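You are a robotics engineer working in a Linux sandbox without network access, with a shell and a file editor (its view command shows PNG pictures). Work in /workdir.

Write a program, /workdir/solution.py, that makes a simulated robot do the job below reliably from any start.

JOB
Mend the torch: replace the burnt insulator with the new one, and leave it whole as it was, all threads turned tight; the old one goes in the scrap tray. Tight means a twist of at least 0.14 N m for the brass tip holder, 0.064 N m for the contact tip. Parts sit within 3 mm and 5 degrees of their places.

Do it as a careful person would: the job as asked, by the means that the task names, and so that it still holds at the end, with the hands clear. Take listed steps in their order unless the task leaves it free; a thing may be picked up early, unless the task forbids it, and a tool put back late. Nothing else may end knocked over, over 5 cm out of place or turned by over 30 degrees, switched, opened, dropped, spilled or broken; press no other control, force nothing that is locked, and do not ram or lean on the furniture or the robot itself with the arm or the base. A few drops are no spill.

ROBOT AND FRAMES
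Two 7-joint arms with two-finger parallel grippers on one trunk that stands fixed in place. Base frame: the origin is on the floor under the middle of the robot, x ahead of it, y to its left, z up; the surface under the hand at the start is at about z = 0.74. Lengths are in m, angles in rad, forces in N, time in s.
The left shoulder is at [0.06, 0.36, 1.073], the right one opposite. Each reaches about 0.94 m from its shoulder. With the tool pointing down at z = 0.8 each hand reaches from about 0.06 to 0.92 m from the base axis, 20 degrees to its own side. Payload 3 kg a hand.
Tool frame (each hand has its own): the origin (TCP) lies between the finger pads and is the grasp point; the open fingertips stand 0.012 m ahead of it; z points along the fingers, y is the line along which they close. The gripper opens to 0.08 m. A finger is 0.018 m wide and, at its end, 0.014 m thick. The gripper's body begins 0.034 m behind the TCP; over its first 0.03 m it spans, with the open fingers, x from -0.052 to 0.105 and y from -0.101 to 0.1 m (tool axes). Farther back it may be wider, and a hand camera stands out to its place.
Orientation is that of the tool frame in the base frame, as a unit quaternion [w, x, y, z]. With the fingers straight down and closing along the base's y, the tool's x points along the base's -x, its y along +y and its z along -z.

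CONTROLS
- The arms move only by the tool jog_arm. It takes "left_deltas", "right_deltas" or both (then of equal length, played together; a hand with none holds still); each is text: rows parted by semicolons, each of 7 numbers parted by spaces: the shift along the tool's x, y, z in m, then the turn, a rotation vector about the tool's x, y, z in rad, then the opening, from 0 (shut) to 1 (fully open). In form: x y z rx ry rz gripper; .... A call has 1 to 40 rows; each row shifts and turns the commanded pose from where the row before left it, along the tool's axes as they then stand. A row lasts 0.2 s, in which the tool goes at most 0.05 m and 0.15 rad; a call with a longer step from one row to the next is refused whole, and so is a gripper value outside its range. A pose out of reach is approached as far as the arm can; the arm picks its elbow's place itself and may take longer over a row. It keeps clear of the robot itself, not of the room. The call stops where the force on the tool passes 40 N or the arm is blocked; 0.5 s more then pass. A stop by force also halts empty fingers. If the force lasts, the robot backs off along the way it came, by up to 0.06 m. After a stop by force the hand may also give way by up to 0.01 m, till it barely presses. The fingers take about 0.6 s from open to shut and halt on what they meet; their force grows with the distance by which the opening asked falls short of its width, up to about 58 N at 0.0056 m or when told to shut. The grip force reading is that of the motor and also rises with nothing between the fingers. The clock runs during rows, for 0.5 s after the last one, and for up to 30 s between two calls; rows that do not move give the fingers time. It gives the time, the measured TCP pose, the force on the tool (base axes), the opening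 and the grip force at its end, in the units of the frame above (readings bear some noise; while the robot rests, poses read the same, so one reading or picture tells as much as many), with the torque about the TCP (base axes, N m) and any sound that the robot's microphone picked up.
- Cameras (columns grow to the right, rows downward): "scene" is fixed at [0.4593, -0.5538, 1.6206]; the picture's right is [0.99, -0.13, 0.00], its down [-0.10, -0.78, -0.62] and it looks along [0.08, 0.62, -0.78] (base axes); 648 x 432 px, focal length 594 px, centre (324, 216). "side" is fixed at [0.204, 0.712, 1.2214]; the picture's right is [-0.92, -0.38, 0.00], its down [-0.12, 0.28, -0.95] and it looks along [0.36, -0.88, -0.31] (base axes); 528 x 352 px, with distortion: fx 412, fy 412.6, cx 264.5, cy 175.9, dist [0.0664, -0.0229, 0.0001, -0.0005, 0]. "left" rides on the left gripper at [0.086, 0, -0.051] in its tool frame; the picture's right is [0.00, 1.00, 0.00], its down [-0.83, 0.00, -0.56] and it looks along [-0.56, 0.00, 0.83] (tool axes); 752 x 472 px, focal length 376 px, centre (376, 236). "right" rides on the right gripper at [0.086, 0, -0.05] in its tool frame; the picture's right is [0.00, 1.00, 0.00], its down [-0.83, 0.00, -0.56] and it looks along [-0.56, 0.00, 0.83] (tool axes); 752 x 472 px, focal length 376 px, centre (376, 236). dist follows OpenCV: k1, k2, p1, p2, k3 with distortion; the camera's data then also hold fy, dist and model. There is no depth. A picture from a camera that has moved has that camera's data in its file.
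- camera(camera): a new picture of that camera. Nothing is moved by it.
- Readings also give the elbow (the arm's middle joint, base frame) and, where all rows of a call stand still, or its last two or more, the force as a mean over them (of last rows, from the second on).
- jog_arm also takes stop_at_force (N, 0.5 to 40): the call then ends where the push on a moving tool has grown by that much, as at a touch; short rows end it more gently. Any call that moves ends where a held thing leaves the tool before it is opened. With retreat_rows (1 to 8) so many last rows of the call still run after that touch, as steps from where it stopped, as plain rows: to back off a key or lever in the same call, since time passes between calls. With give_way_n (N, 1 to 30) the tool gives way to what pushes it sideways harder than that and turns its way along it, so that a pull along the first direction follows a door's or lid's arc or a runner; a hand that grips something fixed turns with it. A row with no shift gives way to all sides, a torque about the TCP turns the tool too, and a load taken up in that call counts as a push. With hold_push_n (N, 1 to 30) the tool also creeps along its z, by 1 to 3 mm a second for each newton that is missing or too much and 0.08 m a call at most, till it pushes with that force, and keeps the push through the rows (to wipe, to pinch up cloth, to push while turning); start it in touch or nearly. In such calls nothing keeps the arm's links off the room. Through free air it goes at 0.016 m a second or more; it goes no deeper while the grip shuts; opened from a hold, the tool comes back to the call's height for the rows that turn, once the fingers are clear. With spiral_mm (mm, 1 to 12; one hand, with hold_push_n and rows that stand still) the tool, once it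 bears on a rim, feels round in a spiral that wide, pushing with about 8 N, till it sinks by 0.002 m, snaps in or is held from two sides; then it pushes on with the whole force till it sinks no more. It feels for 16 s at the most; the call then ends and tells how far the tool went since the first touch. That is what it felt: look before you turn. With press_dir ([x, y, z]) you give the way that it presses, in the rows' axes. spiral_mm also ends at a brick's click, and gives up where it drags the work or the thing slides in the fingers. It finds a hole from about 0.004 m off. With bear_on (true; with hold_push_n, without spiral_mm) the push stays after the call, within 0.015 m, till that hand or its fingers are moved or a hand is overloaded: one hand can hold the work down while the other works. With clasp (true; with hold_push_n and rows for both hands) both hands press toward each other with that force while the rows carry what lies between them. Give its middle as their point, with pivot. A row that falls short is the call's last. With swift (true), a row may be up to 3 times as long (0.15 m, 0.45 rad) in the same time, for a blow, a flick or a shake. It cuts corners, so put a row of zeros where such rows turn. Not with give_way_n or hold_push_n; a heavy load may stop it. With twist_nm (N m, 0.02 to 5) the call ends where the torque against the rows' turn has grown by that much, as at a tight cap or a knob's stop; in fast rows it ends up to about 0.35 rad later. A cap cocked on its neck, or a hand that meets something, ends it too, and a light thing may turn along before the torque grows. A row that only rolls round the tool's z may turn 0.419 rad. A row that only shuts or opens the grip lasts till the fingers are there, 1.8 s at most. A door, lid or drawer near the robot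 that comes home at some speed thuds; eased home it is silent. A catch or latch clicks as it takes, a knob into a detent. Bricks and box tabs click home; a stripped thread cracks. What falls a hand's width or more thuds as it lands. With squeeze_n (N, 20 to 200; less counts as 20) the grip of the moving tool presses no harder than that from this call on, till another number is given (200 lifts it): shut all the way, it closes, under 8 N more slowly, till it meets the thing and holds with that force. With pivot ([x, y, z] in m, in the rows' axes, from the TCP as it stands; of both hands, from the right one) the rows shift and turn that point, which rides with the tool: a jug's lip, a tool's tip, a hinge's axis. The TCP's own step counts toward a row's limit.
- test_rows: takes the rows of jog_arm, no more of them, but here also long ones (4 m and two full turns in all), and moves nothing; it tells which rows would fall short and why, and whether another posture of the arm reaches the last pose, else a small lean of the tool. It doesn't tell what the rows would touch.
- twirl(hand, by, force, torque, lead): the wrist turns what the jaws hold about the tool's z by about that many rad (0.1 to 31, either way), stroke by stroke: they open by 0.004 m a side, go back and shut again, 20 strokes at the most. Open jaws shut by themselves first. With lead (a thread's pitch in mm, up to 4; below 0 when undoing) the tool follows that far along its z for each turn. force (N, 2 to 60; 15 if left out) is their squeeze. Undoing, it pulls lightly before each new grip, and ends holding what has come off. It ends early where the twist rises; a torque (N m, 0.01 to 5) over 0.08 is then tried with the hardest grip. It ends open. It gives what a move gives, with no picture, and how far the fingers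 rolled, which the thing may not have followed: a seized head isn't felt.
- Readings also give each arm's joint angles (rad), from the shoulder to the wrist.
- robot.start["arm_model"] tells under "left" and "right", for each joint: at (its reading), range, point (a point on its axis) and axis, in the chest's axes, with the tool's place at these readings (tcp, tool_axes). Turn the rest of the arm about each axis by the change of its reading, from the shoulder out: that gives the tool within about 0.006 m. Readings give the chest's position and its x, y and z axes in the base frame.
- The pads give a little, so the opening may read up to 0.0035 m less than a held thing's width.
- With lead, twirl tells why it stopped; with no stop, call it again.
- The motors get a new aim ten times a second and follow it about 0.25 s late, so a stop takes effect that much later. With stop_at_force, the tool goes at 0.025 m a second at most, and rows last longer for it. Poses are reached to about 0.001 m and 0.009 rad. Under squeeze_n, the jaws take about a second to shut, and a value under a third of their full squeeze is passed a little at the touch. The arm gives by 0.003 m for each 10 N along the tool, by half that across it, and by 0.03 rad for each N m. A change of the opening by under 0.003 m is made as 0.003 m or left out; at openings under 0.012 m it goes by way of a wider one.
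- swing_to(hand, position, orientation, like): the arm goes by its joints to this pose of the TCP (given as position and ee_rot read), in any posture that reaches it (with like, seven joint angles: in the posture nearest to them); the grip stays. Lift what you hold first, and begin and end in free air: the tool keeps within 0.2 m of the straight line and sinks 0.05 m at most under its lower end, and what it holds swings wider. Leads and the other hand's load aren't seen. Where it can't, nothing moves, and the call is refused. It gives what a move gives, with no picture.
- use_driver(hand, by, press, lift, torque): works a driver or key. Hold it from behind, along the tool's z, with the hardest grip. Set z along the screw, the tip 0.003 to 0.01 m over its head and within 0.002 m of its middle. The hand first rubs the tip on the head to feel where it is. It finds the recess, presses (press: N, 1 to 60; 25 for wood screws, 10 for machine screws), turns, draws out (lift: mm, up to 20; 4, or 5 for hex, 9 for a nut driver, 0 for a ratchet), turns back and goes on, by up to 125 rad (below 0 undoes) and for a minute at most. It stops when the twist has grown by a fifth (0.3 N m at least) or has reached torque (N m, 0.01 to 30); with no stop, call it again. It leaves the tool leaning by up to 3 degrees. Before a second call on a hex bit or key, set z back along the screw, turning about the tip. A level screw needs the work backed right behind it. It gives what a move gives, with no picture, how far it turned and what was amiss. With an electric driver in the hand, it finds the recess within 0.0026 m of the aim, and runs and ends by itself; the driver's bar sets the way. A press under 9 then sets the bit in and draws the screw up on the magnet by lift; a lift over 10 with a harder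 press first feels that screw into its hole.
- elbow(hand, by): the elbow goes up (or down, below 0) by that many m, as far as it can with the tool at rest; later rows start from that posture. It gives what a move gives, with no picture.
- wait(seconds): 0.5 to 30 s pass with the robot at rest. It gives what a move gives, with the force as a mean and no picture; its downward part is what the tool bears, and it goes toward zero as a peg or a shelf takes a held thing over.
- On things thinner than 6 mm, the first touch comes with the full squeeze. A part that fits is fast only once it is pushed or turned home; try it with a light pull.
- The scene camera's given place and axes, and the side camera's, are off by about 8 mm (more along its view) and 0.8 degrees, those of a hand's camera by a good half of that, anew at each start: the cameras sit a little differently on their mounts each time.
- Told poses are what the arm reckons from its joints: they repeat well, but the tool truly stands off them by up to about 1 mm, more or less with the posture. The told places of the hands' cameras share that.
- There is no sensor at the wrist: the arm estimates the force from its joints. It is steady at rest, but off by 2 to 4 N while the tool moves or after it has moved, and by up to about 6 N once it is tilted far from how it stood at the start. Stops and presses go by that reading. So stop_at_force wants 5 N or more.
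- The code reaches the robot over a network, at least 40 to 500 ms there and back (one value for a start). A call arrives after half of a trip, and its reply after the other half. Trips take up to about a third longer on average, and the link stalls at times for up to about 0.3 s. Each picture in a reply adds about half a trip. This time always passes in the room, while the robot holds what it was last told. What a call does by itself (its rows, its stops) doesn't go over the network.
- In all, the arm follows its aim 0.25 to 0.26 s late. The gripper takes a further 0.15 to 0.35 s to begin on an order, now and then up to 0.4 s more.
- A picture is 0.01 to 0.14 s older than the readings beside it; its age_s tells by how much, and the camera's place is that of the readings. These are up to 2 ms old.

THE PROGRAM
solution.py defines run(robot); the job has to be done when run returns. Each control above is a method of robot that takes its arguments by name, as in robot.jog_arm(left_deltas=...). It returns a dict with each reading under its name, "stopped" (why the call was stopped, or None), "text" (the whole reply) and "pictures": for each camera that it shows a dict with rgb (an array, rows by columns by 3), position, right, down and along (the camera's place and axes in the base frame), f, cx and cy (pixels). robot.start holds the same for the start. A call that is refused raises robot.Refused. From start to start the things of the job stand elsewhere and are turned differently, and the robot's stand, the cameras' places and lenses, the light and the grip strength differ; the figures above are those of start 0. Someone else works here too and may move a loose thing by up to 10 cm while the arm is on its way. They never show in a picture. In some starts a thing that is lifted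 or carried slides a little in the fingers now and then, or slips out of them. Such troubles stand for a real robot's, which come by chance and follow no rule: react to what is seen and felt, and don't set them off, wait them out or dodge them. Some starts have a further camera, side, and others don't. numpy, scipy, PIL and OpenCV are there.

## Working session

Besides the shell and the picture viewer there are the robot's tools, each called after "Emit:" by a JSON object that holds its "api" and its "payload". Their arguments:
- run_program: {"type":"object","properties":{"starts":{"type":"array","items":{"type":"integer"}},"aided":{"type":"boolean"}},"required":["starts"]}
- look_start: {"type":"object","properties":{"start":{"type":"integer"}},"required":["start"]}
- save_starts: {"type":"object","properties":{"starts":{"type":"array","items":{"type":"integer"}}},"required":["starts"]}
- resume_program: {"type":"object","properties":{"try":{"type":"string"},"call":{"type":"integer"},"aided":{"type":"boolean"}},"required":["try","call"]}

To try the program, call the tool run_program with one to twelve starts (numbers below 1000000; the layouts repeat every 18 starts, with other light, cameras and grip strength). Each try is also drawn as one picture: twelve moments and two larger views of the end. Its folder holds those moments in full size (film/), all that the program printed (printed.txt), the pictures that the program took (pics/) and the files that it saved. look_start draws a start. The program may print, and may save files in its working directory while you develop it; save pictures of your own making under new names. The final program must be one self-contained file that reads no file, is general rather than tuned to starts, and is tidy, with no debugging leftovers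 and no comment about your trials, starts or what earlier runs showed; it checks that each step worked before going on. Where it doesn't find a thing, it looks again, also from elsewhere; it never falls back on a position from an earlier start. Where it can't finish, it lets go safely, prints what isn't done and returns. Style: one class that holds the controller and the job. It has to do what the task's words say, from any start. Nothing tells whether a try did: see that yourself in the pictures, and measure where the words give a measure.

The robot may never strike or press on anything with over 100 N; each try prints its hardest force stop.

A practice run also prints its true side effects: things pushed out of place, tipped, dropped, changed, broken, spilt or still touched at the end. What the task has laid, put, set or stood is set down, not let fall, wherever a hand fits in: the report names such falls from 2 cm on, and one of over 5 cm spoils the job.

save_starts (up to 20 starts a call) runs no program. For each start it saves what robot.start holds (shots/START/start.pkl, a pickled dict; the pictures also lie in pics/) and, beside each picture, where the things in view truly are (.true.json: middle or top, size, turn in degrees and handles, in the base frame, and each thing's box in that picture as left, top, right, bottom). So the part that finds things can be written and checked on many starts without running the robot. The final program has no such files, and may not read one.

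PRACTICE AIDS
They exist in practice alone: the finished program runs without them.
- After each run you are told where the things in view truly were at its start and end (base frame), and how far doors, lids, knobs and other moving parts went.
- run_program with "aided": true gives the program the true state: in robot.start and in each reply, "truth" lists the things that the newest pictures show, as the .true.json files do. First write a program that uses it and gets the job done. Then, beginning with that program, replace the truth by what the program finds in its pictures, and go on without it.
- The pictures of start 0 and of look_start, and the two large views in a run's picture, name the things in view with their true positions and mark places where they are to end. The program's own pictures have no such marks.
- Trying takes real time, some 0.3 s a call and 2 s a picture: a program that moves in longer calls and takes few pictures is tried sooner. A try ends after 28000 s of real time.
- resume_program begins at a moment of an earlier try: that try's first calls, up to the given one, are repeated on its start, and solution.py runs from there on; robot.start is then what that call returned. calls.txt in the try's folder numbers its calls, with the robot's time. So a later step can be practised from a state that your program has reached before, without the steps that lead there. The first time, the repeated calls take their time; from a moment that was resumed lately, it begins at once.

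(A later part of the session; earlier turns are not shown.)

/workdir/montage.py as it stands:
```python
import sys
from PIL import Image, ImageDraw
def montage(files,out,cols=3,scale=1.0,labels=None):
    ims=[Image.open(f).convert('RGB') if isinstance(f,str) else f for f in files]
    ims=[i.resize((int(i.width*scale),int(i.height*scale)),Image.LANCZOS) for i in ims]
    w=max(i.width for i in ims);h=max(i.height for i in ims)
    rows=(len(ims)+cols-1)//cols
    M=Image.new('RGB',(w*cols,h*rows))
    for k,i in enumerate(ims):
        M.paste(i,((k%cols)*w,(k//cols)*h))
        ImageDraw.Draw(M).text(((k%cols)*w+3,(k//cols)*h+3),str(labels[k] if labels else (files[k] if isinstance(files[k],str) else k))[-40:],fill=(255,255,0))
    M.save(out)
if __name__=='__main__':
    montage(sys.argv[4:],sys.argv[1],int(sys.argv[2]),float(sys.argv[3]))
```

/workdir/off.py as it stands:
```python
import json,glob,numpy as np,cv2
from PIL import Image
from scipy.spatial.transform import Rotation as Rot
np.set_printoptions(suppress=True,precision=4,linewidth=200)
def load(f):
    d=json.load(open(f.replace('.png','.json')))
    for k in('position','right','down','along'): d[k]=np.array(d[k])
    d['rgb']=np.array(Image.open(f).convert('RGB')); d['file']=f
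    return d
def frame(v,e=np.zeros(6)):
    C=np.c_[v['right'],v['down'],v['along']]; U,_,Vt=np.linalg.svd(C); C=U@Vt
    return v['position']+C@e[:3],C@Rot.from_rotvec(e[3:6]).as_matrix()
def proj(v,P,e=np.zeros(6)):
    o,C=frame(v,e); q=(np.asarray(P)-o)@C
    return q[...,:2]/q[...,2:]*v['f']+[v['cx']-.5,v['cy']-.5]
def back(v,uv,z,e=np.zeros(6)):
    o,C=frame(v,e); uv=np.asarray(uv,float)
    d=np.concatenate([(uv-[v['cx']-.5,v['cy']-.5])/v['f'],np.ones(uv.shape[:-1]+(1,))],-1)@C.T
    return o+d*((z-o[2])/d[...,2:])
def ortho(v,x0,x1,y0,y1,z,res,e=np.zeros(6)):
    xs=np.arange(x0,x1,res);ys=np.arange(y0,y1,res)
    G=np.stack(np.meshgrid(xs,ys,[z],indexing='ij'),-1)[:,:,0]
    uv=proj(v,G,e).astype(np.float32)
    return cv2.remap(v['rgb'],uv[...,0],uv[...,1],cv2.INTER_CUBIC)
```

View /workdir/tmp/a.png

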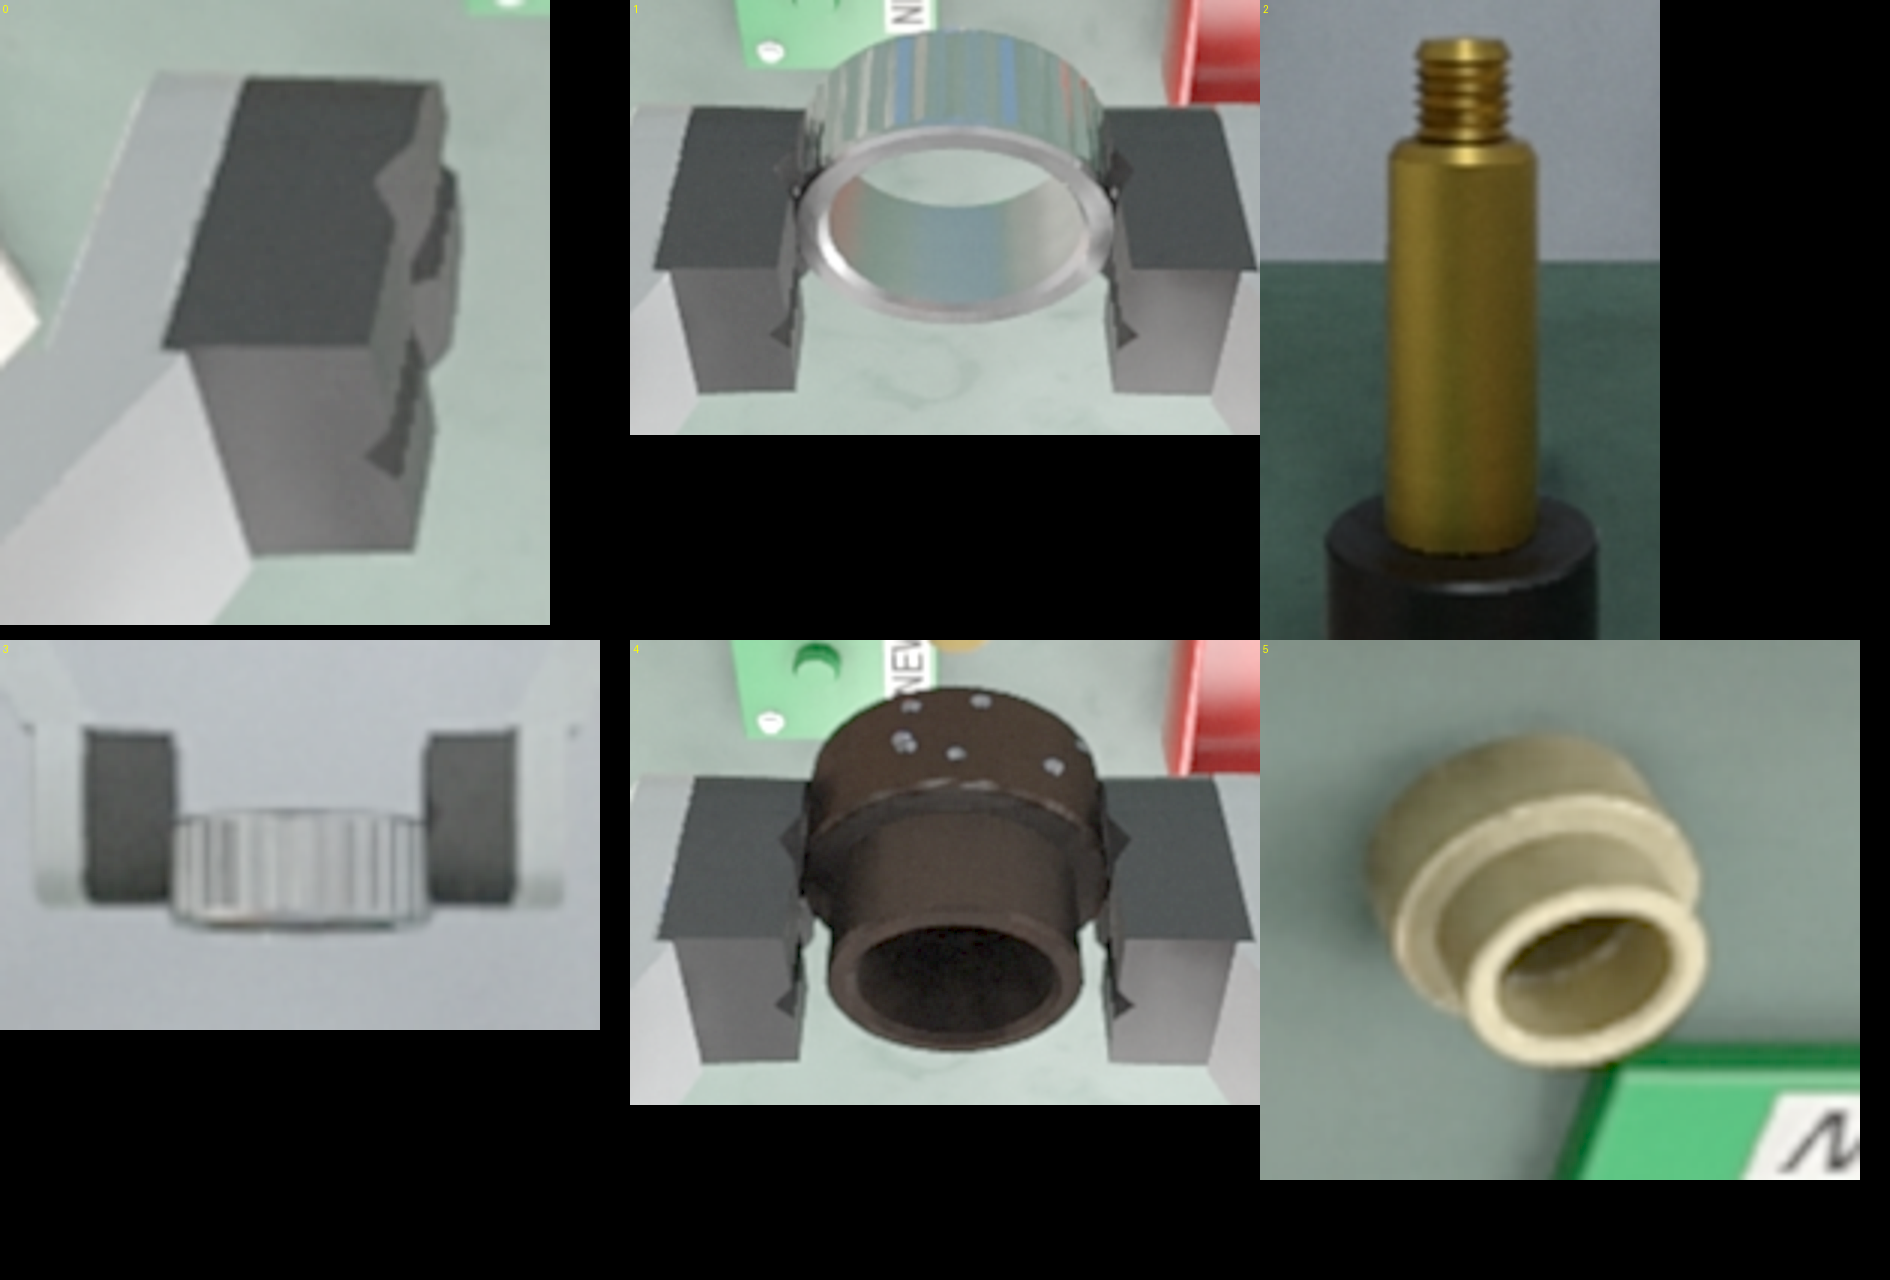

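```bash
cd /workdir; cat > o2.py <<'E'
from off import *
from scipy.optimize import least_squares
from scipy.ndimage import map_coordinates, gaussian_filter1d
import sys
V=[load(f) for f in sorted(glob.glob('runs/006_start0/pics/*right.png'))[1:]]
def rect(hx,hy,step=0.004):
    P=[];N=[]
    for ax,(a,b) in enumerate(((hx,hy),(hy,hx))):
        t=np.arange(-b+0.004,b-0.003,step)
        for s in(-1,1):
            p=np.zeros((len(t),3));n=np.zeros((len(t),3));p[:,ax]=s*a;p[:,1-ax]=t;n[:,ax]=s;P.append(p);N.append(n)
    return np.vstack(P),np.vstack(N)
def circ(r,n=32):
    a=np.arange(n)*2*np.pi/n; N=np.c_[np.cos(a),np.sin(a),0*a]; return r*N,N
def Rz(a): return Rot.from_rotvec([0,0,a]).as_matrix()
rP,rN=rect(.022,.136); pP,pN=rect(.075,.045); cP,cN=circ(1)
def model(x):
    rk=x[6:10];pl=x[10:14];m=x[14:17];d=x[17:]
    R=Rz(rk[3]);Q=Rz(pl[3])
    return [((rP+rN*np.abs(rN)@np.diag([1,1,0])*[d[0],d[1],0])@R.T+rk[:3],rN@R.T,2,1),
      ((cP*(0.005+d[2])+[d[3],-0.056+d[4],0])@R.T+rk[:3],cN@R.T,2,-1),
      ((pP+pN*[d[5],d[6],0])@Q.T+pl[:3],pN@Q.T,2,1),
      (cP*(0.0078+d[7])+m,cN,0,-1)]
x=np.r_[np.zeros(6),0.59,-0.32,0.752,0,0.635,-0.1,0.748,0,0.59,-0.1,0.936,np.zeros(8)]
for reach in (0.005,0.004,0.003,0.002,0.0015,0.001):
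    obs=[]
    for v in V:
        for k,(P,N,ch,pol) in enumerate(model(x)):
            uv=proj(v,P,x[:6]);T=np.cross([0,0,1],N);t=proj(v,P+T*1e-4,x[:6])-uv;n=np.c_[t[:,1],-t[:,0]];n/=np.linalg.norm(n,axis=1)[:,None]
            n*=np.sign(((proj(v,P+N*1e-4,x[:6])-uv)*n).sum(1))[:,None]
            o,C=frame(v,x[:6]);dep=(P-o)@C[:,2]
            ok=(dep>0.03)&(uv[:,0]>8)&(uv[:,0]<744)&(uv[:,1]>8)&(uv[:,1]<335)
            if ok.sum()<3: continue
            L=max(2.5,reach*376/np.median(dep[ok])*(0.6 if k==3 else 1));s=np.arange(-L-2,L+2.01,0.25)
            q=uv[ok,None]+s[None,:,None]*n[ok,None]
            pr=map_coordinates(v['rgb'][...,ch].astype(float),[q[...,1],q[...,0]],order=1,mode='nearest')
            g=-pol*gaussian_filter1d(pr,3,axis=1,order=1)*4
            g[:,:8]=0;g[:,-8:]=0
            j=g.argmax(1);gm=g.max(1);good=(gm>5)&(j>8)&(j<len(s)-9)
            i=np.arange(len(j));jj=np.clip(j,1,len(s)-2);a,b_,c=g[i,jj-1],g[i,jj],g[i,jj+1]
            off=s[j]+0.25*0.5*(a-c)/np.minimum(a-2*b_+c,-1e-9)
            idx=np.flatnonzero(ok)[good]
            obs.append((v,k,idx,(uv[ok]+off[:,None]*n[ok])[good],n[idx]))
    def parts(x):
        M=model(x)
        return [((proj(v,M[k][0][idx],x[:6])-q)*n).sum(1) for v,k,idx,q,n in obs]
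    def res(x): return np.r_[np.concatenate(parts(x)),x[:3]/0.004,x[3:6]/0.008,(x[8]-0.752)/0.00002]
    x=least_squares(res,x,loss='cauchy',f_scale=0.5,x_scale=1e-3).x
    print(reach,x[:6],x[6:10],x[10:14],x[14:17],x[17:]*1000)
for (v,k,idx,q,n),r in zip(obs,parts(x)):
    if len(r): print(v['file'][-13:-10],k,len(r),'%.2f'%np.median(np.abs(r)),end=' | ')
np.save('tmp/e0.npy',x[:6]); e=x[:6]
from montage import montage
ims=[Image.fromarray(ortho(V[i],0.54,0.73,-0.16,0.06,z,0.0004,e)) for i,z in ((1,0.748),(2,0.748),(2,0.812),(3,0.744))]
ims+=[Image.fromarray(ortho(V[i],0.56,0.62,-0.47,-0.17,0.752,0.0003,e)) for i in (7,9)]
montage(ims[:4],'tmp/a.png',4);montage(ims[4:],'tmp/b.png',1)
E
python3 o2.py
```

```text
0.005 [-0.0001  0.0025 -0.0022  0.0035 -0.0031 -0.003 ] [ 0.5891 -0.3199  0.752   0.0012] [ 0.6349 -0.1001  0.7476 -0.001 ] [ 0.5891 -0.1001  0.9356] [ 0.1042 -0.9734 -0.0597 -0.0358  0.9878  0.6006  4.5902 -0.1581]
0.004 [-0.0002  0.0025 -0.002   0.0037 -0.0027 -0.0029] [ 0.5891 -0.3198  0.752   0.0013] [ 0.6348 -0.1     0.7476 -0.0002] [ 0.5892 -0.1     0.9356] [ 0.0771 -1.0739  0.0844 -0.0397  0.9989  0.5418  4.7103  0.06  ]
0.003 [-0.0002  0.0025 -0.002   0.0037 -0.0026 -0.0029] [ 0.5891 -0.3198  0.752   0.0013] [ 0.6348 -0.1     0.7476 -0.0003] [ 0.5892 -0.1     0.9356] [ 0.0766 -1.0748  0.0847 -0.0385  1.0003  0.5491  4.7099  0.0664]
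0.002 [-0.0002  0.0025 -0.002   0.0037 -0.0027 -0.0029] [ 0.5891 -0.3198  0.752   0.0013] [ 0.6349 -0.1     0.7476 -0.0003] [ 0.5892 -0.1     0.9356] [ 0.0765 -1.0749  0.0847 -0.0384  1.0007  0.573   4.711   0.0548]
0.0015 [-0.0002  0.0025 -0.002   0.0037 -0.0027 -0.0029] [ 0.5891 -0.3198  0.752   0.0013] [ 0.6349 -0.1     0.7476 -0.0003] [ 0.5892 -0.1     0.9356] [ 0.0764 -1.0747  0.0848 -0.0386  1.0006  0.5758  4.7111  0.0481]
0.001 [-0.0002  0.0025 -0.002   0.0037 -0.0027 -0.0029] [ 0.5891 -0.3199  0.752   0.0013] [ 0.6349 -0.1     0.7476 -0.0003] [ 0.5892 -0.1     0.9356] [ 0.0762 -1.0731  0.0848 -0.0397  1.0006  0.5765  4.7113  0.0472]
003 0 107 0.22 | 003 1 23 0.35 | 003 2 84 0.14 | 003 3 29 0.17 | 006 0 104 0.24 | 006 1 12 0.43 | 006 2 97 0.16 | 006 3 32 0.69 | 008 2 85 0.50 | 008 3 31 1.23 | 011 0 104 0.17 | 011 1 11 0.48 | 011 2 62 0.17 | 011 3 32 0.26 | 013 0 154 0.14 | 013 1 32 0.24 | 013 2 56 0.21 | 016 0 90 0.22 | 016 2 70 0.12 | 018 0 154 0.13 | 018 1 32 0.26 | 018 2 83 0.11 | 021 0 154 0.08 | 021 1 32 0.09 | 021 2 36 0.19 | 023 0 89 0.13 | 023 1 21 0.55 | 026 0 154 0.33 | 026 1 32 0.27 | 026 2 51 0.88 | 028 0 102 0.13 | 028 1 32 0.37 | 030 0 56 0.52 | 030 1 32 0.22 | 033 0 101 0.18 | 033 1 32 0.22 | 035 0 56 0.32 | 
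```

View /workdir/tmp/a.png

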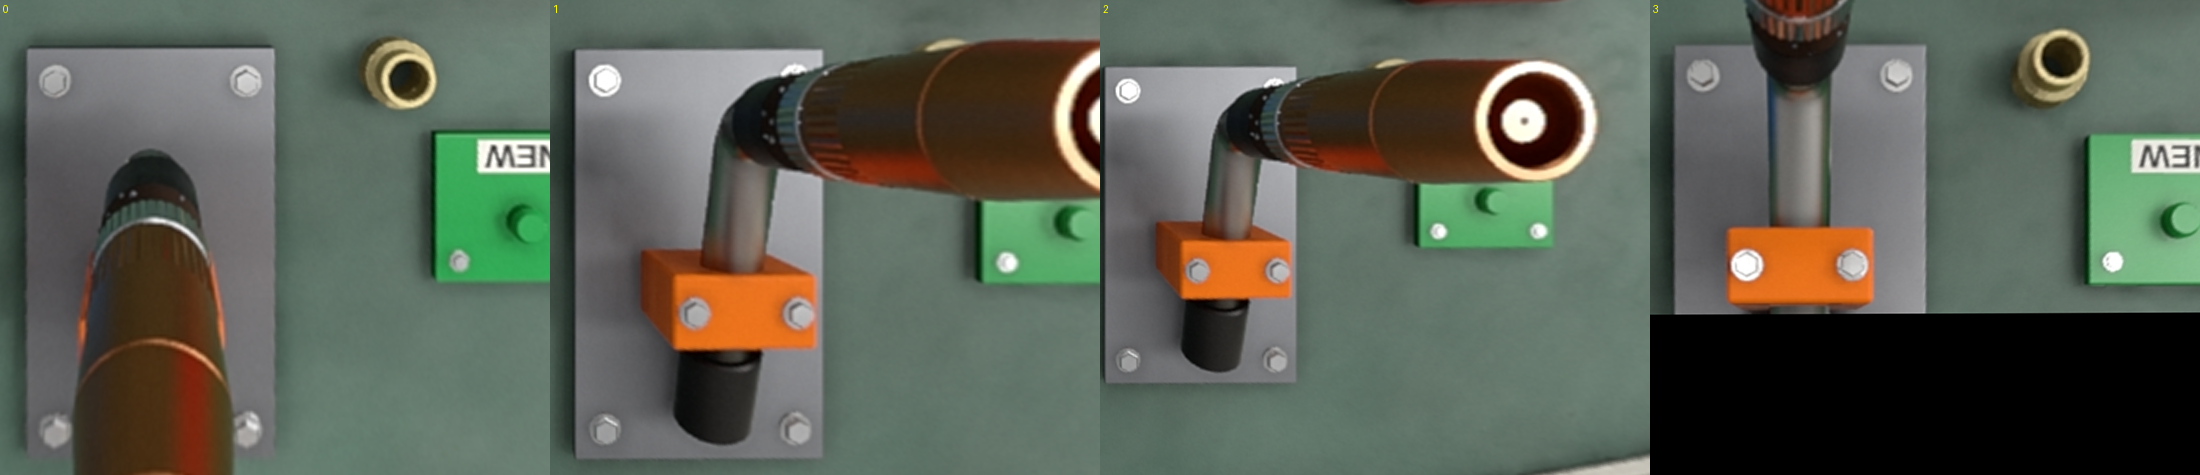

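View /workdir/tmp/b.png

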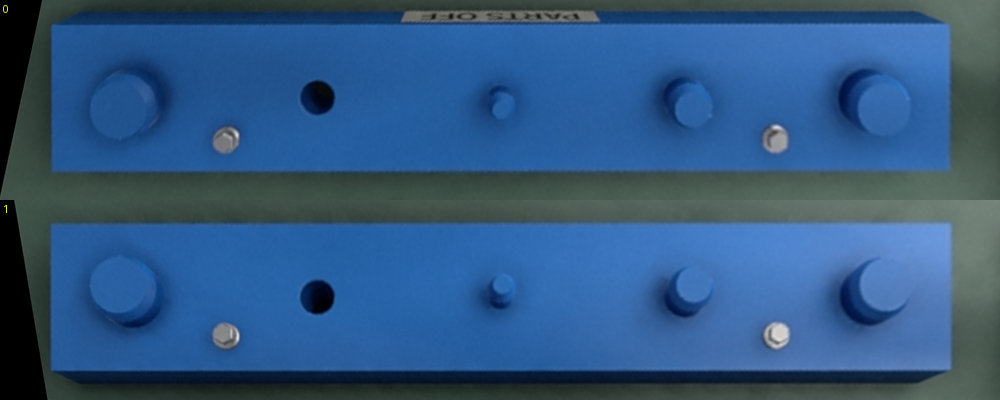

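```bash
cd /workdir && ls && cat lib.py && cat mk.sh last.sh montage.py off.py
```

```text
e1.py
e10.py
e11.py
e12.py
e2.py
e3.py
e4.py
e5.py
e6.py
e7.py
e8.py
e9.py
last.sh
lib.py
mk.sh
montage.py
o1.py
o2.py
off.py
pics
runs
shots
solution.py
start0
tmp
import numpy as np, cv2, time
from scipy.spatial.transform import Rotation as Rot
from PIL import Image
np.set_printoptions(suppress=True,precision=4,linewidth=200)
DOWN=np.array([[-1.,0,0],[0,1,0],[0,0,-1]])
def Rz(a): return Rot.from_rotvec([0,0,a]).as_matrix()
def Ry(a): return Rot.from_rotvec([0,a,0]).as_matrix()
def Rx(a): return Rot.from_rotvec([a,0,0]).as_matrix()
def quat(R): return [float(v) for v in np.roll(Rot.from_matrix(R).as_quat(),1)]
class Base:
    def __init__(s,robot):
        s.robot=robot; s.last=s.r=robot.start; s.grip={'left':1.0,'right':1.0}
        for h in s.grip: s.grip[h]=min(1,s.r[h+'_finger_gap']/0.08) if s.r[h+'_grip_force']<5 else 0
        s.cmd={h:s.pose(h) for h in s.grip}
    def pose(s,h='right'):
        q=s.r[h+'_ee_rot']
        return np.array(s.r[h+'_position']),Rot.from_quat([q[1],q[2],q[3],q[0]]).as_matrix()
    def sync(s,h='right'): s.cmd[h]=s.pose(h)
    def show(s,tag='',h='right'):
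        r=s.r
        extra=[l for l in r['text'].split('\n') if not l.startswith(('left_','right_','chest','time','right joints','left joints','stops so')) and l!=r['stopped']]
        p,R=s.pose(h)
        print(tag,'t',r['time'],'p',r[h+'_position'],'rv',np.round(Rot.from_matrix(R@DOWN.T).as_rotvec(),3),'F',r[h+'_wrist_force'],'M',r[h+'_moment'],'gap',r[h+'_finger_gap'],r[h+'_grip_force'],r['stopped'] or '',extra or '',flush=True)
    def jog(s,rows,h='right',**k):
        t=';'.join(' '.join('%.6f'%v for v in row) for row in rows)
        s.last=s.r=s.robot.jog_arm(**{h+'_deltas':t},**k); s.grip[h]=rows[-1][6]
        p,R=s.cmd[h]
        for row in rows:
            p=p+R@np.array(row[:3]); R=R@Rot.from_rotvec(row[3:6]).as_matrix()
        s.cmd[h]=(p,R)
        if s.r['stopped'] or 'hold_push_n' in k or 'give_way_n' in k: s.sync(h)
        return s.r
    def move(s,p,R=None,h='right',g=None,step=0.04,rstep=0.12,tail=0,**k):
        p0,R0=s.cmd[h]; p=np.array(p,float)
        if R is None: R=R0
        if g is None: g=s.grip[h]
        rv=Rot.from_matrix(R0.T@R).as_rotvec()
        n=int(max(1,np.ceil(np.linalg.norm(p-p0)/step),np.ceil(np.linalg.norm(rv)/rstep)))
        rows=[];Rc=R0
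        for i in range(n):
            rows.append([*(Rc.T@(p-p0)/n),*(rv/n),g]); Rc=Rc@Rot.from_rotvec(rv/n).as_matrix()
        rows+=[[0]*6+[g]]*tail
        for i in range(0,len(rows),40):
            s.jog(rows[i:i+40],h,**k)
            if s.r['stopped']: break
        return s.r
    def up(s,dz,h='right',**k):
        return s.move(s.cmd[h][0]+[0,0,dz],h=h,**k)
    def setgrip(s,g,h='right',**k):
        return s.jog([[0]*6+[g]],h,**k)
    def twirl(s,h='right',**k):
        s.last=s.r=s.robot.twirl(hand=h,**k); s.sync(h); s.grip[h]=s.r[h+'_finger_gap']/0.08 if s.r[h+'_grip_force']<3 else 0
        s.show('twirl %s'%k); return s.r
    def cam(s,c='right'):
        s.last=s.c=s.robot.camera(camera=c); return s.c['pictures'][c]
    def truth(s,*names):
        for t in s.last.get('truth',[]):
            if not names or any(n in t['name'] for n in names): print('    T',t['name'],t.get('centre'),t['size'],'yaw',t['yaw'],'tilt',t.get('tilt'),t.get('foot_top_z'))
    def swing(s,p,R,h='right'):
        s.last=s.r=s.robot.swing_to(hand=h,position=[float(v) for v in p],orientation=quat(R),like=list(s.r[h+'_joint angles'])); s.cmd[h]=(np.array(p,float),R)
X,Y=0.59,-0.1
W=Rz(np.pi/2)@DOWN
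def yaws(b):
    return [(t['name'][:9],t['yaw'],t['centre'][2]) for t in b.last.get('truth',[]) if 'tip' in t['name']]
def line(b,tag=''):
    r=b.r; p,R=b.pose()
    ex=[l for l in r['text'].split('\n') if l.startswith('heard')]
    print(tag,'z',p[2],'yaw %.3f'%np.arctan2(-R[1,0],-R[0,0]),'j7',r['right_joint angles'][6],'Fz',r['right_wrist_force'][2],'Mz',r['right_moment'][2],'gap',r['right_finger_gap'],yaws(b),ex or '',(r['stopped'] or '')[:100],flush=True)
def roll(b,dyaw,dz=0,g=None,rate=0.4,tail=0,**k):
    g=b.grip['right'] if g is None else g
    n=int(np.ceil(abs(dyaw)/rate))
    return b.jog([[0,0,-dz/n,0,0,-dyaw/n,g]]*n+[[0]*6+[g]]*tail,**k)
def samples(b,n,g,d=0.025,**k):
    m=[];ys=[]
    for i in range(n):
        b.jog([[0,0,0,0,0,d,g]],**k); m.append(b.r['right_moment'][2]); ys.append([int(y[1]) for y in yaws(b)])
        if 'heard' in b.r['text']: line(b)
    print('   mean %.3f sd %.3f se %.3f'%(np.mean(m[3:]),np.std(m[3:]),np.std(m[3:])/np.sqrt(n-3)),'grip',b.r['right_grip_force'],b.r['right_finger_gap'],ys[::4],ys[-1],flush=True)
#!/bin/bash
cat lib.py $1 > solution.py
#!/bin/bash
# montage of the program's pictures of the last run:  last.sh cols scale [skip]
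d=$(ls -d runs/* | tail -1); echo $d
python3 montage.py tmp/a.png ${1:-3} ${2:-0.8} $(ls $d/pics/*.png | grep -v '/000_' | tail -n +${3:-1})
import sys
from PIL import Image, ImageDraw
def montage(files,out,cols=3,scale=1.0,labels=None):
    ims=[Image.open(f).convert('RGB') if isinstance(f,str) else f for f in files]
    ims=[i.resize((int(i.width*scale),int(i.height*scale)),Image.LANCZOS) for i in ims]
    w=max(i.width for i in ims);h=max(i.height for i in ims)
    rows=(len(ims)+cols-1)//cols
    M=Image.new('RGB',(w*cols,h*rows))
    for k,i in enumerate(ims):
        M.paste(i,((k%cols)*w,(k//cols)*h))
        ImageDraw.Draw(M).text(((k%cols)*w+3,(k//cols)*h+3),str(labels[k] if labels else (files[k] if isinstance(files[k],str) else k))[-40:],fill=(255,255,0))
    M.save(out)
if __name__=='__main__':
    montage(sys.argv[4:],sys.argv[1],int(sys.argv[2]),float(sys.argv[3]))
import json,glob,numpy as np,cv2
from PIL import Image
from scipy.spatial.transform import Rotation as Rot
np.set_printoptions(suppress=True,precision=4,linewidth=200)
def load(f):
    d=json.load(open(f.replace('.png','.json')))
    for k in('position','right','down','along'): d[k]=np.array(d[k])
    d['rgb']=np.array(Image.open(f).convert('RGB')); d['file']=f
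    return d
def frame(v,e=np.zeros(6)):
    C=np.c_[v['right'],v['down'],v['along']]; U,_,Vt=np.linalg.svd(C); C=U@Vt
    return v['position']+C@e[:3],C@Rot.from_rotvec(e[3:6]).as_matrix()
def proj(v,P,e=np.zeros(6)):
    o,C=frame(v,e); q=(np.asarray(P)-o)@C
    return q[...,:2]/q[...,2:]*v['f']+[v['cx']-.5,v['cy']-.5]
def back(v,uv,z,e=np.zeros(6)):
    o,C=frame(v,e); uv=np.asarray(uv,float)
    d=np.concatenate([(uv-[v['cx']-.5,v['cy']-.5])/v['f'],np.ones(uv.shape[:-1]+(1,))],-1)@C.T
    return o+d*((z-o[2])/d[...,2:])
def ortho(v,x0,x1,y0,y1,z,res,e=np.zeros(6)):
    xs=np.arange(x0,x1,res);ys=np.arange(y0,y1,res)
    G=np.stack(np.meshgrid(xs,ys,[z],indexing='ij'),-1)[:,:,0]
    uv=proj(v,G,e).astype(np.float32)
    return cv2.remap(v['rgb'],uv[...,0],uv[...,1],cv2.INTER_CUBIC)
```

```bash
cd /workdir && cat o2.py && ls runs runs/006_start0 runs/006_start0/pics shots/0 shots/0/pics && cat shots/0/pics/*scene*.true.json
```

```text
from off import *
from scipy.optimize import least_squares
from scipy.ndimage import map_coordinates, gaussian_filter1d
import sys
V=[load(f) for f in sorted(glob.glob('runs/006_start0/pics/*right.png'))[1:]]
def rect(hx,hy,step=0.004):
    P=[];N=[]
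    for ax,(a,b) in enumerate(((hx,hy),(hy,hx))):
        t=np.arange(-b+0.004,b-0.003,step)
        for s in(-1,1):
            p=np.zeros((len(t),3));n=np.zeros((len(t),3));p[:,ax]=s*a;p[:,1-ax]=t;n[:,ax]=s;P.append(p);N.append(n)
    return np.vstack(P),np.vstack(N)
def circ(r,n=32):
    a=np.arange(n)*2*np.pi/n; N=np.c_[np.cos(a),np.sin(a),0*a]; return r*N,N
def Rz(a): return Rot.from_rotvec([0,0,a]).as_matrix()
rP,rN=rect(.022,.136); pP,pN=rect(.075,.045); cP,cN=circ(1)
def model(x):
    rk=x[6:10];pl=x[10:14];m=x[14:17];d=x[17:]
    R=Rz(rk[3]);Q=Rz(pl[3])
    return [((rP+rN*np.abs(rN)@np.diag([1,1,0])*[d[0],d[1],0])@R.T+rk[:3],rN@R.T,2,1),
      ((cP*(0.005+d[2])+[d[3],-0.056+d[4],0])@R.T+rk[:3],cN@R.T,2,-1),
      ((pP+pN*[d[5],d[6],0])@Q.T+pl[:3],pN@Q.T,2,1),
      (cP*(0.0078+d[7])+m,cN,0,-1)]
x=np.r_[np.zeros(6),0.59,-0.32,0.752,0,0.635,-0.1,0.748,0,0.59,-0.1,0.936,np.zeros(8)]
for reach in (0.005,0.004,0.003,0.002,0.0015,0.001):
    obs=[]
    for v in V:
        for k,(P,N,ch,pol) in enumerate(model(x)):
            uv=proj(v,P,x[:6]);T=np.cross([0,0,1],N);t=proj(v,P+T*1e-4,x[:6])-uv;n=np.c_[t[:,1],-t[:,0]];n/=np.linalg.norm(n,axis=1)[:,None]
            n*=np.sign(((proj(v,P+N*1e-4,x[:6])-uv)*n).sum(1))[:,None]
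            o,C=frame(v,x[:6]);dep=(P-o)@C[:,2]
            ok=(dep>0.03)&(uv[:,0]>8)&(uv[:,0]<744)&(uv[:,1]>8)&(uv[:,1]<335)
            if ok.sum()<3: continue
            L=max(2.5,reach*376/np.median(dep[ok])*(0.6 if k==3 else 1));s=np.arange(-L-2,L+2.01,0.25)
            q=uv[ok,None]+s[None,:,None]*n[ok,None]
            pr=map_coordinates(v['rgb'][...,ch].astype(float),[q[...,1],q[...,0]],order=1,mode='nearest')
            g=-pol*gaussian_filter1d(pr,3,axis=1,order=1)*4
            g[:,:8]=0;g[:,-8:]=0
            j=g.argmax(1);gm=g.max(1);good=(gm>5)&(j>8)&(j<len(s)-9)
            i=np.arange(len(j));jj=np.clip(j,1,len(s)-2);a,b_,c=g[i,jj-1],g[i,jj],g[i,jj+1]
            off=s[j]+0.25*0.5*(a-c)/np.minimum(a-2*b_+c,-1e-9)
            idx=np.flatnonzero(ok)[good]
            obs.append((v,k,idx,(uv[ok]+off[:,None]*n[ok])[good],n[idx]))
    def parts(x):
        M=model(x)
        return [((proj(v,M[k][0][idx],x[:6])-q)*n).sum(1) for v,k,idx,q,n in obs]
    def res(x): return np.r_[np.concatenate(parts(x)),x[:3]/0.004,x[3:6]/0.008,(x[8]-0.752)/0.00002]
    x=least_squares(res,x,loss='cauchy',f_scale=0.5,x_scale=1e-3).x
    print(reach,x[:6],x[6:10],x[10:14],x[14:17],x[17:]*1000)
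for (v,k,idx,q,n),r in zip(obs,parts(x)):
    if len(r): print(v['file'][-13:-10],k,len(r),'%.2f'%np.median(np.abs(r)),end=' | ')
np.save('tmp/e0.npy',x[:6]); e=x[:6]
from montage import montage
ims=[Image.fromarray(ortho(V[i],0.54,0.73,-0.16,0.06,z,0.0004,e)) for i,z in ((1,0.748),(2,0.748),(2,0.812),(3,0.744))]
ims+=[Image.fromarray(ortho(V[i],0.56,0.62,-0.47,-0.17,0.752,0.0003,e)) for i in (7,9)]
montage(ims[:4],'tmp/a.png',4);montage(ims[4:],'tmp/b.png',1)
runs:
002_start0
003_start0
004_start0
005_start0
006_start0
007_start0
008_start0
009_start0
010_start0
011_start0
012_start0
013_start0
014_start0

runs/006_start0:
calls.txt
film
film.png
pics
printed.txt
solution.py

runs/006_start0/pics:
000_left.json
000_left.png
000_right.json
000_right.png
000_scene.json
000_scene.png
000_side.json
000_side.png
003_right.json
003_right.png
006_right.json
006_right.png
008_right.json
008_right.png
011_right.json
011_right.png
013_right.json
013_right.png
016_right.json
016_right.png
018_right.json
018_right.png
021_right.json
021_right.png
023_right.json
023_right.png
026_right.json
026_right.png
028_right.json
028_right.png
030_right.json
030_right.png
033_right.json
033_right.png
035_right.json
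035_right.png
041_left.json
041_left.png
044_left.json
044_left.png
046_left.json
046_left.png
049_left.json
049_left.png
051_left.json
051_left.png

shots/0:
pics
start.pkl

shots/0/pics:
000_left.json
000_left.png
000_left.true.json
000_right.json
000_right.png
000_right.true.json
000_scene.json
000_scene.png
000_scene.true.json
000_side.json
000_side.png
000_side.true.json
{"time_s": 0.0, "things": [{"name": "new insulator", "centre": [0.57, -0.001, 0.75], "size": [0.027, 0.027, 0.02], "yaw": 67.0, "tilt": 0, "foot_top_z": [0.74, 0.76], "box": [341, 265, 357, 282]}, {"name": "steel nozzle ring", "centre": [0.59, -0.1, 0.861], "size": [0.028, 0.028, 0.011], "yaw": -90.0, "tilt": 0, "foot_top_z": [0.856, 0.867], "box": [365, 284, 385, 295]}, {"name": "contact tip", "centre": [0.59, -0.1, 0.917], "size": [0.012, 0.012, 0.034], "yaw": -90.0, "tilt": 0, "foot_top_z": [0.9, 0.934], "box": [374, 256, 382, 262]}, {"name": "gas nozzle", "centre": [0.59, -0.1, 0.902], "size": [0.027, 0.027, 0.069], "yaw": -90.0, "tilt": 0, "foot_top_z": [0.867, 0.936], "box": [366, 251, 387, 291]}, {"name": "burnt insulator", "centre": [0.59, -0.1, 0.855], "size": [0.027, 0.027, 0.02], "yaw": -90.0, "tilt": 0, "foot_top_z": [0.845, 0.865], "box": [365, 290, 383, 299]}, {"name": "torch scrap", "top": [0.467, 0.049, 0.744], "size": [0.114, 0.084], "yaw": 2.0}]}
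```

```bash
cd /workdir && python3 montage.py tmp/a.png 3 0.8 shots/0/pics/000_scene.png shots/0/pics/000_right.png shots/0/pics/000_left.png shots/4/pics/000_scene.png shots/4/pics/000_right.png shots/4/pics/000_left.png shots/10/pics/000_scene.png shots/10/pics/000_right.png shots/10/pics/000_left.png && python3 - <<'E'
import json,glob,pickle,numpy as np
for s in range(18):
    st=pickle.load(open(f'shots/{s}/start.pkl','rb'))
    T={}
    for f in glob.glob(f'shots/{s}/pics/*.true.json'):
        for t in json.load(open(f))['things']: T[t['name']]=t
    n=T['gas nozzle']['centre'];i=T.get('new insulator',{});tr=T.get('torch scrap',{})
    print(s,list(st['pictures']),'torch',n,'new',i.get('centre'),i.get('tilt'),'tray',tr.get('top'),tr.get('yaw'),'R',st['right_position'],'L',st['left_position'])
E
```

```text
0 ['scene', 'right', 'left', 'side'] torch [0.59, -0.1, 0.902] new [0.57, -0.001, 0.75] 0 tray [0.467, 0.049, 0.744] 2.0 R [0.4579, -0.2378, 1.1683] L [0.5129, 0.197, 1.1781]
1 ['scene', 'right', 'left', 'side'] torch [0.59, -0.1, 0.902] new [0.527, -0.018, 0.75] 0 tray [0.526, 0.153, 0.744] -80.0 R [0.5682, -0.3457, 1.1195] L [0.4979, 0.2189, 1.2141]
2 ['scene', 'right', 'left', 'side'] torch [0.74, -0.15, 0.902] new [0.629, -0.068, 0.75] 0 tray [0.677, 0.144, 0.744] -112.0 R [0.5047, -0.2338, 1.1991] L [0.5475, 0.2065, 1.171]
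3 ['scene', 'right', 'left', 'side'] torch [0.64, -0.15, 0.902] new [0.677, -0.225, 0.75] 0 tray [0.661, 0.133, 0.744] 159.0 R [0.4642, -0.2403, 1.1714] L [0.3331, 0.0437, 1.1619]
4 ['scene', 'right', 'left', 'side'] torch [0.59, -0.2, 0.902] new [0.694, -0.171, 0.758] 0 tray [0.524, 0.083, 0.744] -100.0 R [0.5379, -0.4235, 1.1194] L [0.5153, 0.1353, 1.221]
5 ['scene', 'right', 'left', 'side'] torch [0.59, -0.2, 0.902] new [0.417, -0.139, 0.75] 0 tray [0.687, 0.05, 0.744] -47.0 R [0.4092, -0.3195, 1.2063] L [0.3337, 0.031, 1.1457]
6 ['scene', 'right', 'left', 'side'] torch [0.64, -0.2, 0.902] new [0.589, -0.106, 0.75] 0 tray [0.714, 0.102, 0.744] -66.0 R [0.5783, -0.3465, 1.1358] L [0.6622, 0.1314, 1.1744]
7 ['scene', 'right', 'left', 'side'] torch [0.59, -0.15, 0.902] new [0.708, 0.0, 0.75] 0 tray [0.473, -0.043, 0.744] 155.0 R [0.5772, -0.3636, 1.2116] L [0.583, 0.188, 1.2016]
8 ['scene', 'right', 'left', 'side'] torch [0.64, -0.15, 0.902] new [0.48, -0.103, 0.75] 0 tray [0.551, 0.011, 0.744] -107.0 R [0.4759, -0.3543, 1.2005] L [0.5779, 0.0972, 1.1362]
9 ['scene', 'right', 'left', 'side'] torch [0.69, -0.15, 0.902] new [0.798, -0.033, 0.75] 0 tray [0.678, 0.132, 0.744] -76.0 R [0.4697, -0.3251, 1.1356] L [0.5822, 0.2303, 1.1651]
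10 ['scene', 'right', 'left', 'side'] torch [0.64, -0.15, 0.902] new [0.75, -0.093, 0.755] 31 tray [0.554, 0.045, 0.744] 75.0 R [0.5869, -0.3389, 1.1943] L [0.532, 0.1237, 1.1219]
11 ['scene', 'right', 'left', 'side'] torch [0.74, -0.2, 0.902] new [0.811, 0.055, 0.75] 0 tray [0.648, 0.049, 0.744] -87.0 R [0.495, -0.2861, 1.1607] L [0.6436, 0.1858, 1.1955]
12 ['scene', 'right', 'left', 'side'] torch [0.69, -0.05, 0.902] new [0.723, 0.19, 0.75] 0 tray [0.574, 0.175, 0.744] -81.0 R [0.5577, -0.2532, 1.161] L [0.6082, 0.2418, 1.1852]
13 ['scene', 'right', 'left', 'side'] torch [0.64, -0.1, 0.902] new [0.56, 0.028, 0.75] 0 tray [0.613, 0.186, 0.744] -82.0 R [0.4776, -0.2271, 1.121] L [0.5393, 0.2505, 1.1401]
14 ['scene', 'right', 'left', 'side'] torch [0.69, -0.2, 0.902] new [0.646, -0.101, 0.75] 0 tray [0.571, 0.04, 0.744] -55.0 R [0.4958, -0.3652, 1.1993] L [0.5803, 0.1611, 1.1493]
15 ['scene', 'right', 'left', 'side'] torch [0.59, -0.15, 0.902] new [0.545, 0.022, 0.75] 0 tray [0.531, 0.128, 0.744] -79.0 R [0.5652, -0.3893, 1.1539] L [0.5384, 0.1299, 1.1261]
16 ['scene', 'right', 'left', 'side'] torch [0.59, -0.2, 0.902] new [0.488, -0.111, 0.75] 0 tray [0.517, 0.018, 0.744] -109.0 R [0.4163, -0.3633, 1.1801] L [0.6779, 0.1032, 1.1273]
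17 ['scene', 'right', 'left', 'side'] torch [0.69, -0.05, 0.902] new [0.601, 0.115, 0.75] 0 tray [0.743, 0.221, 0.744] 76.0 R [0.6054, -0.2451, 1.211] L [0.5076, 0.1936, 1.1401]
```

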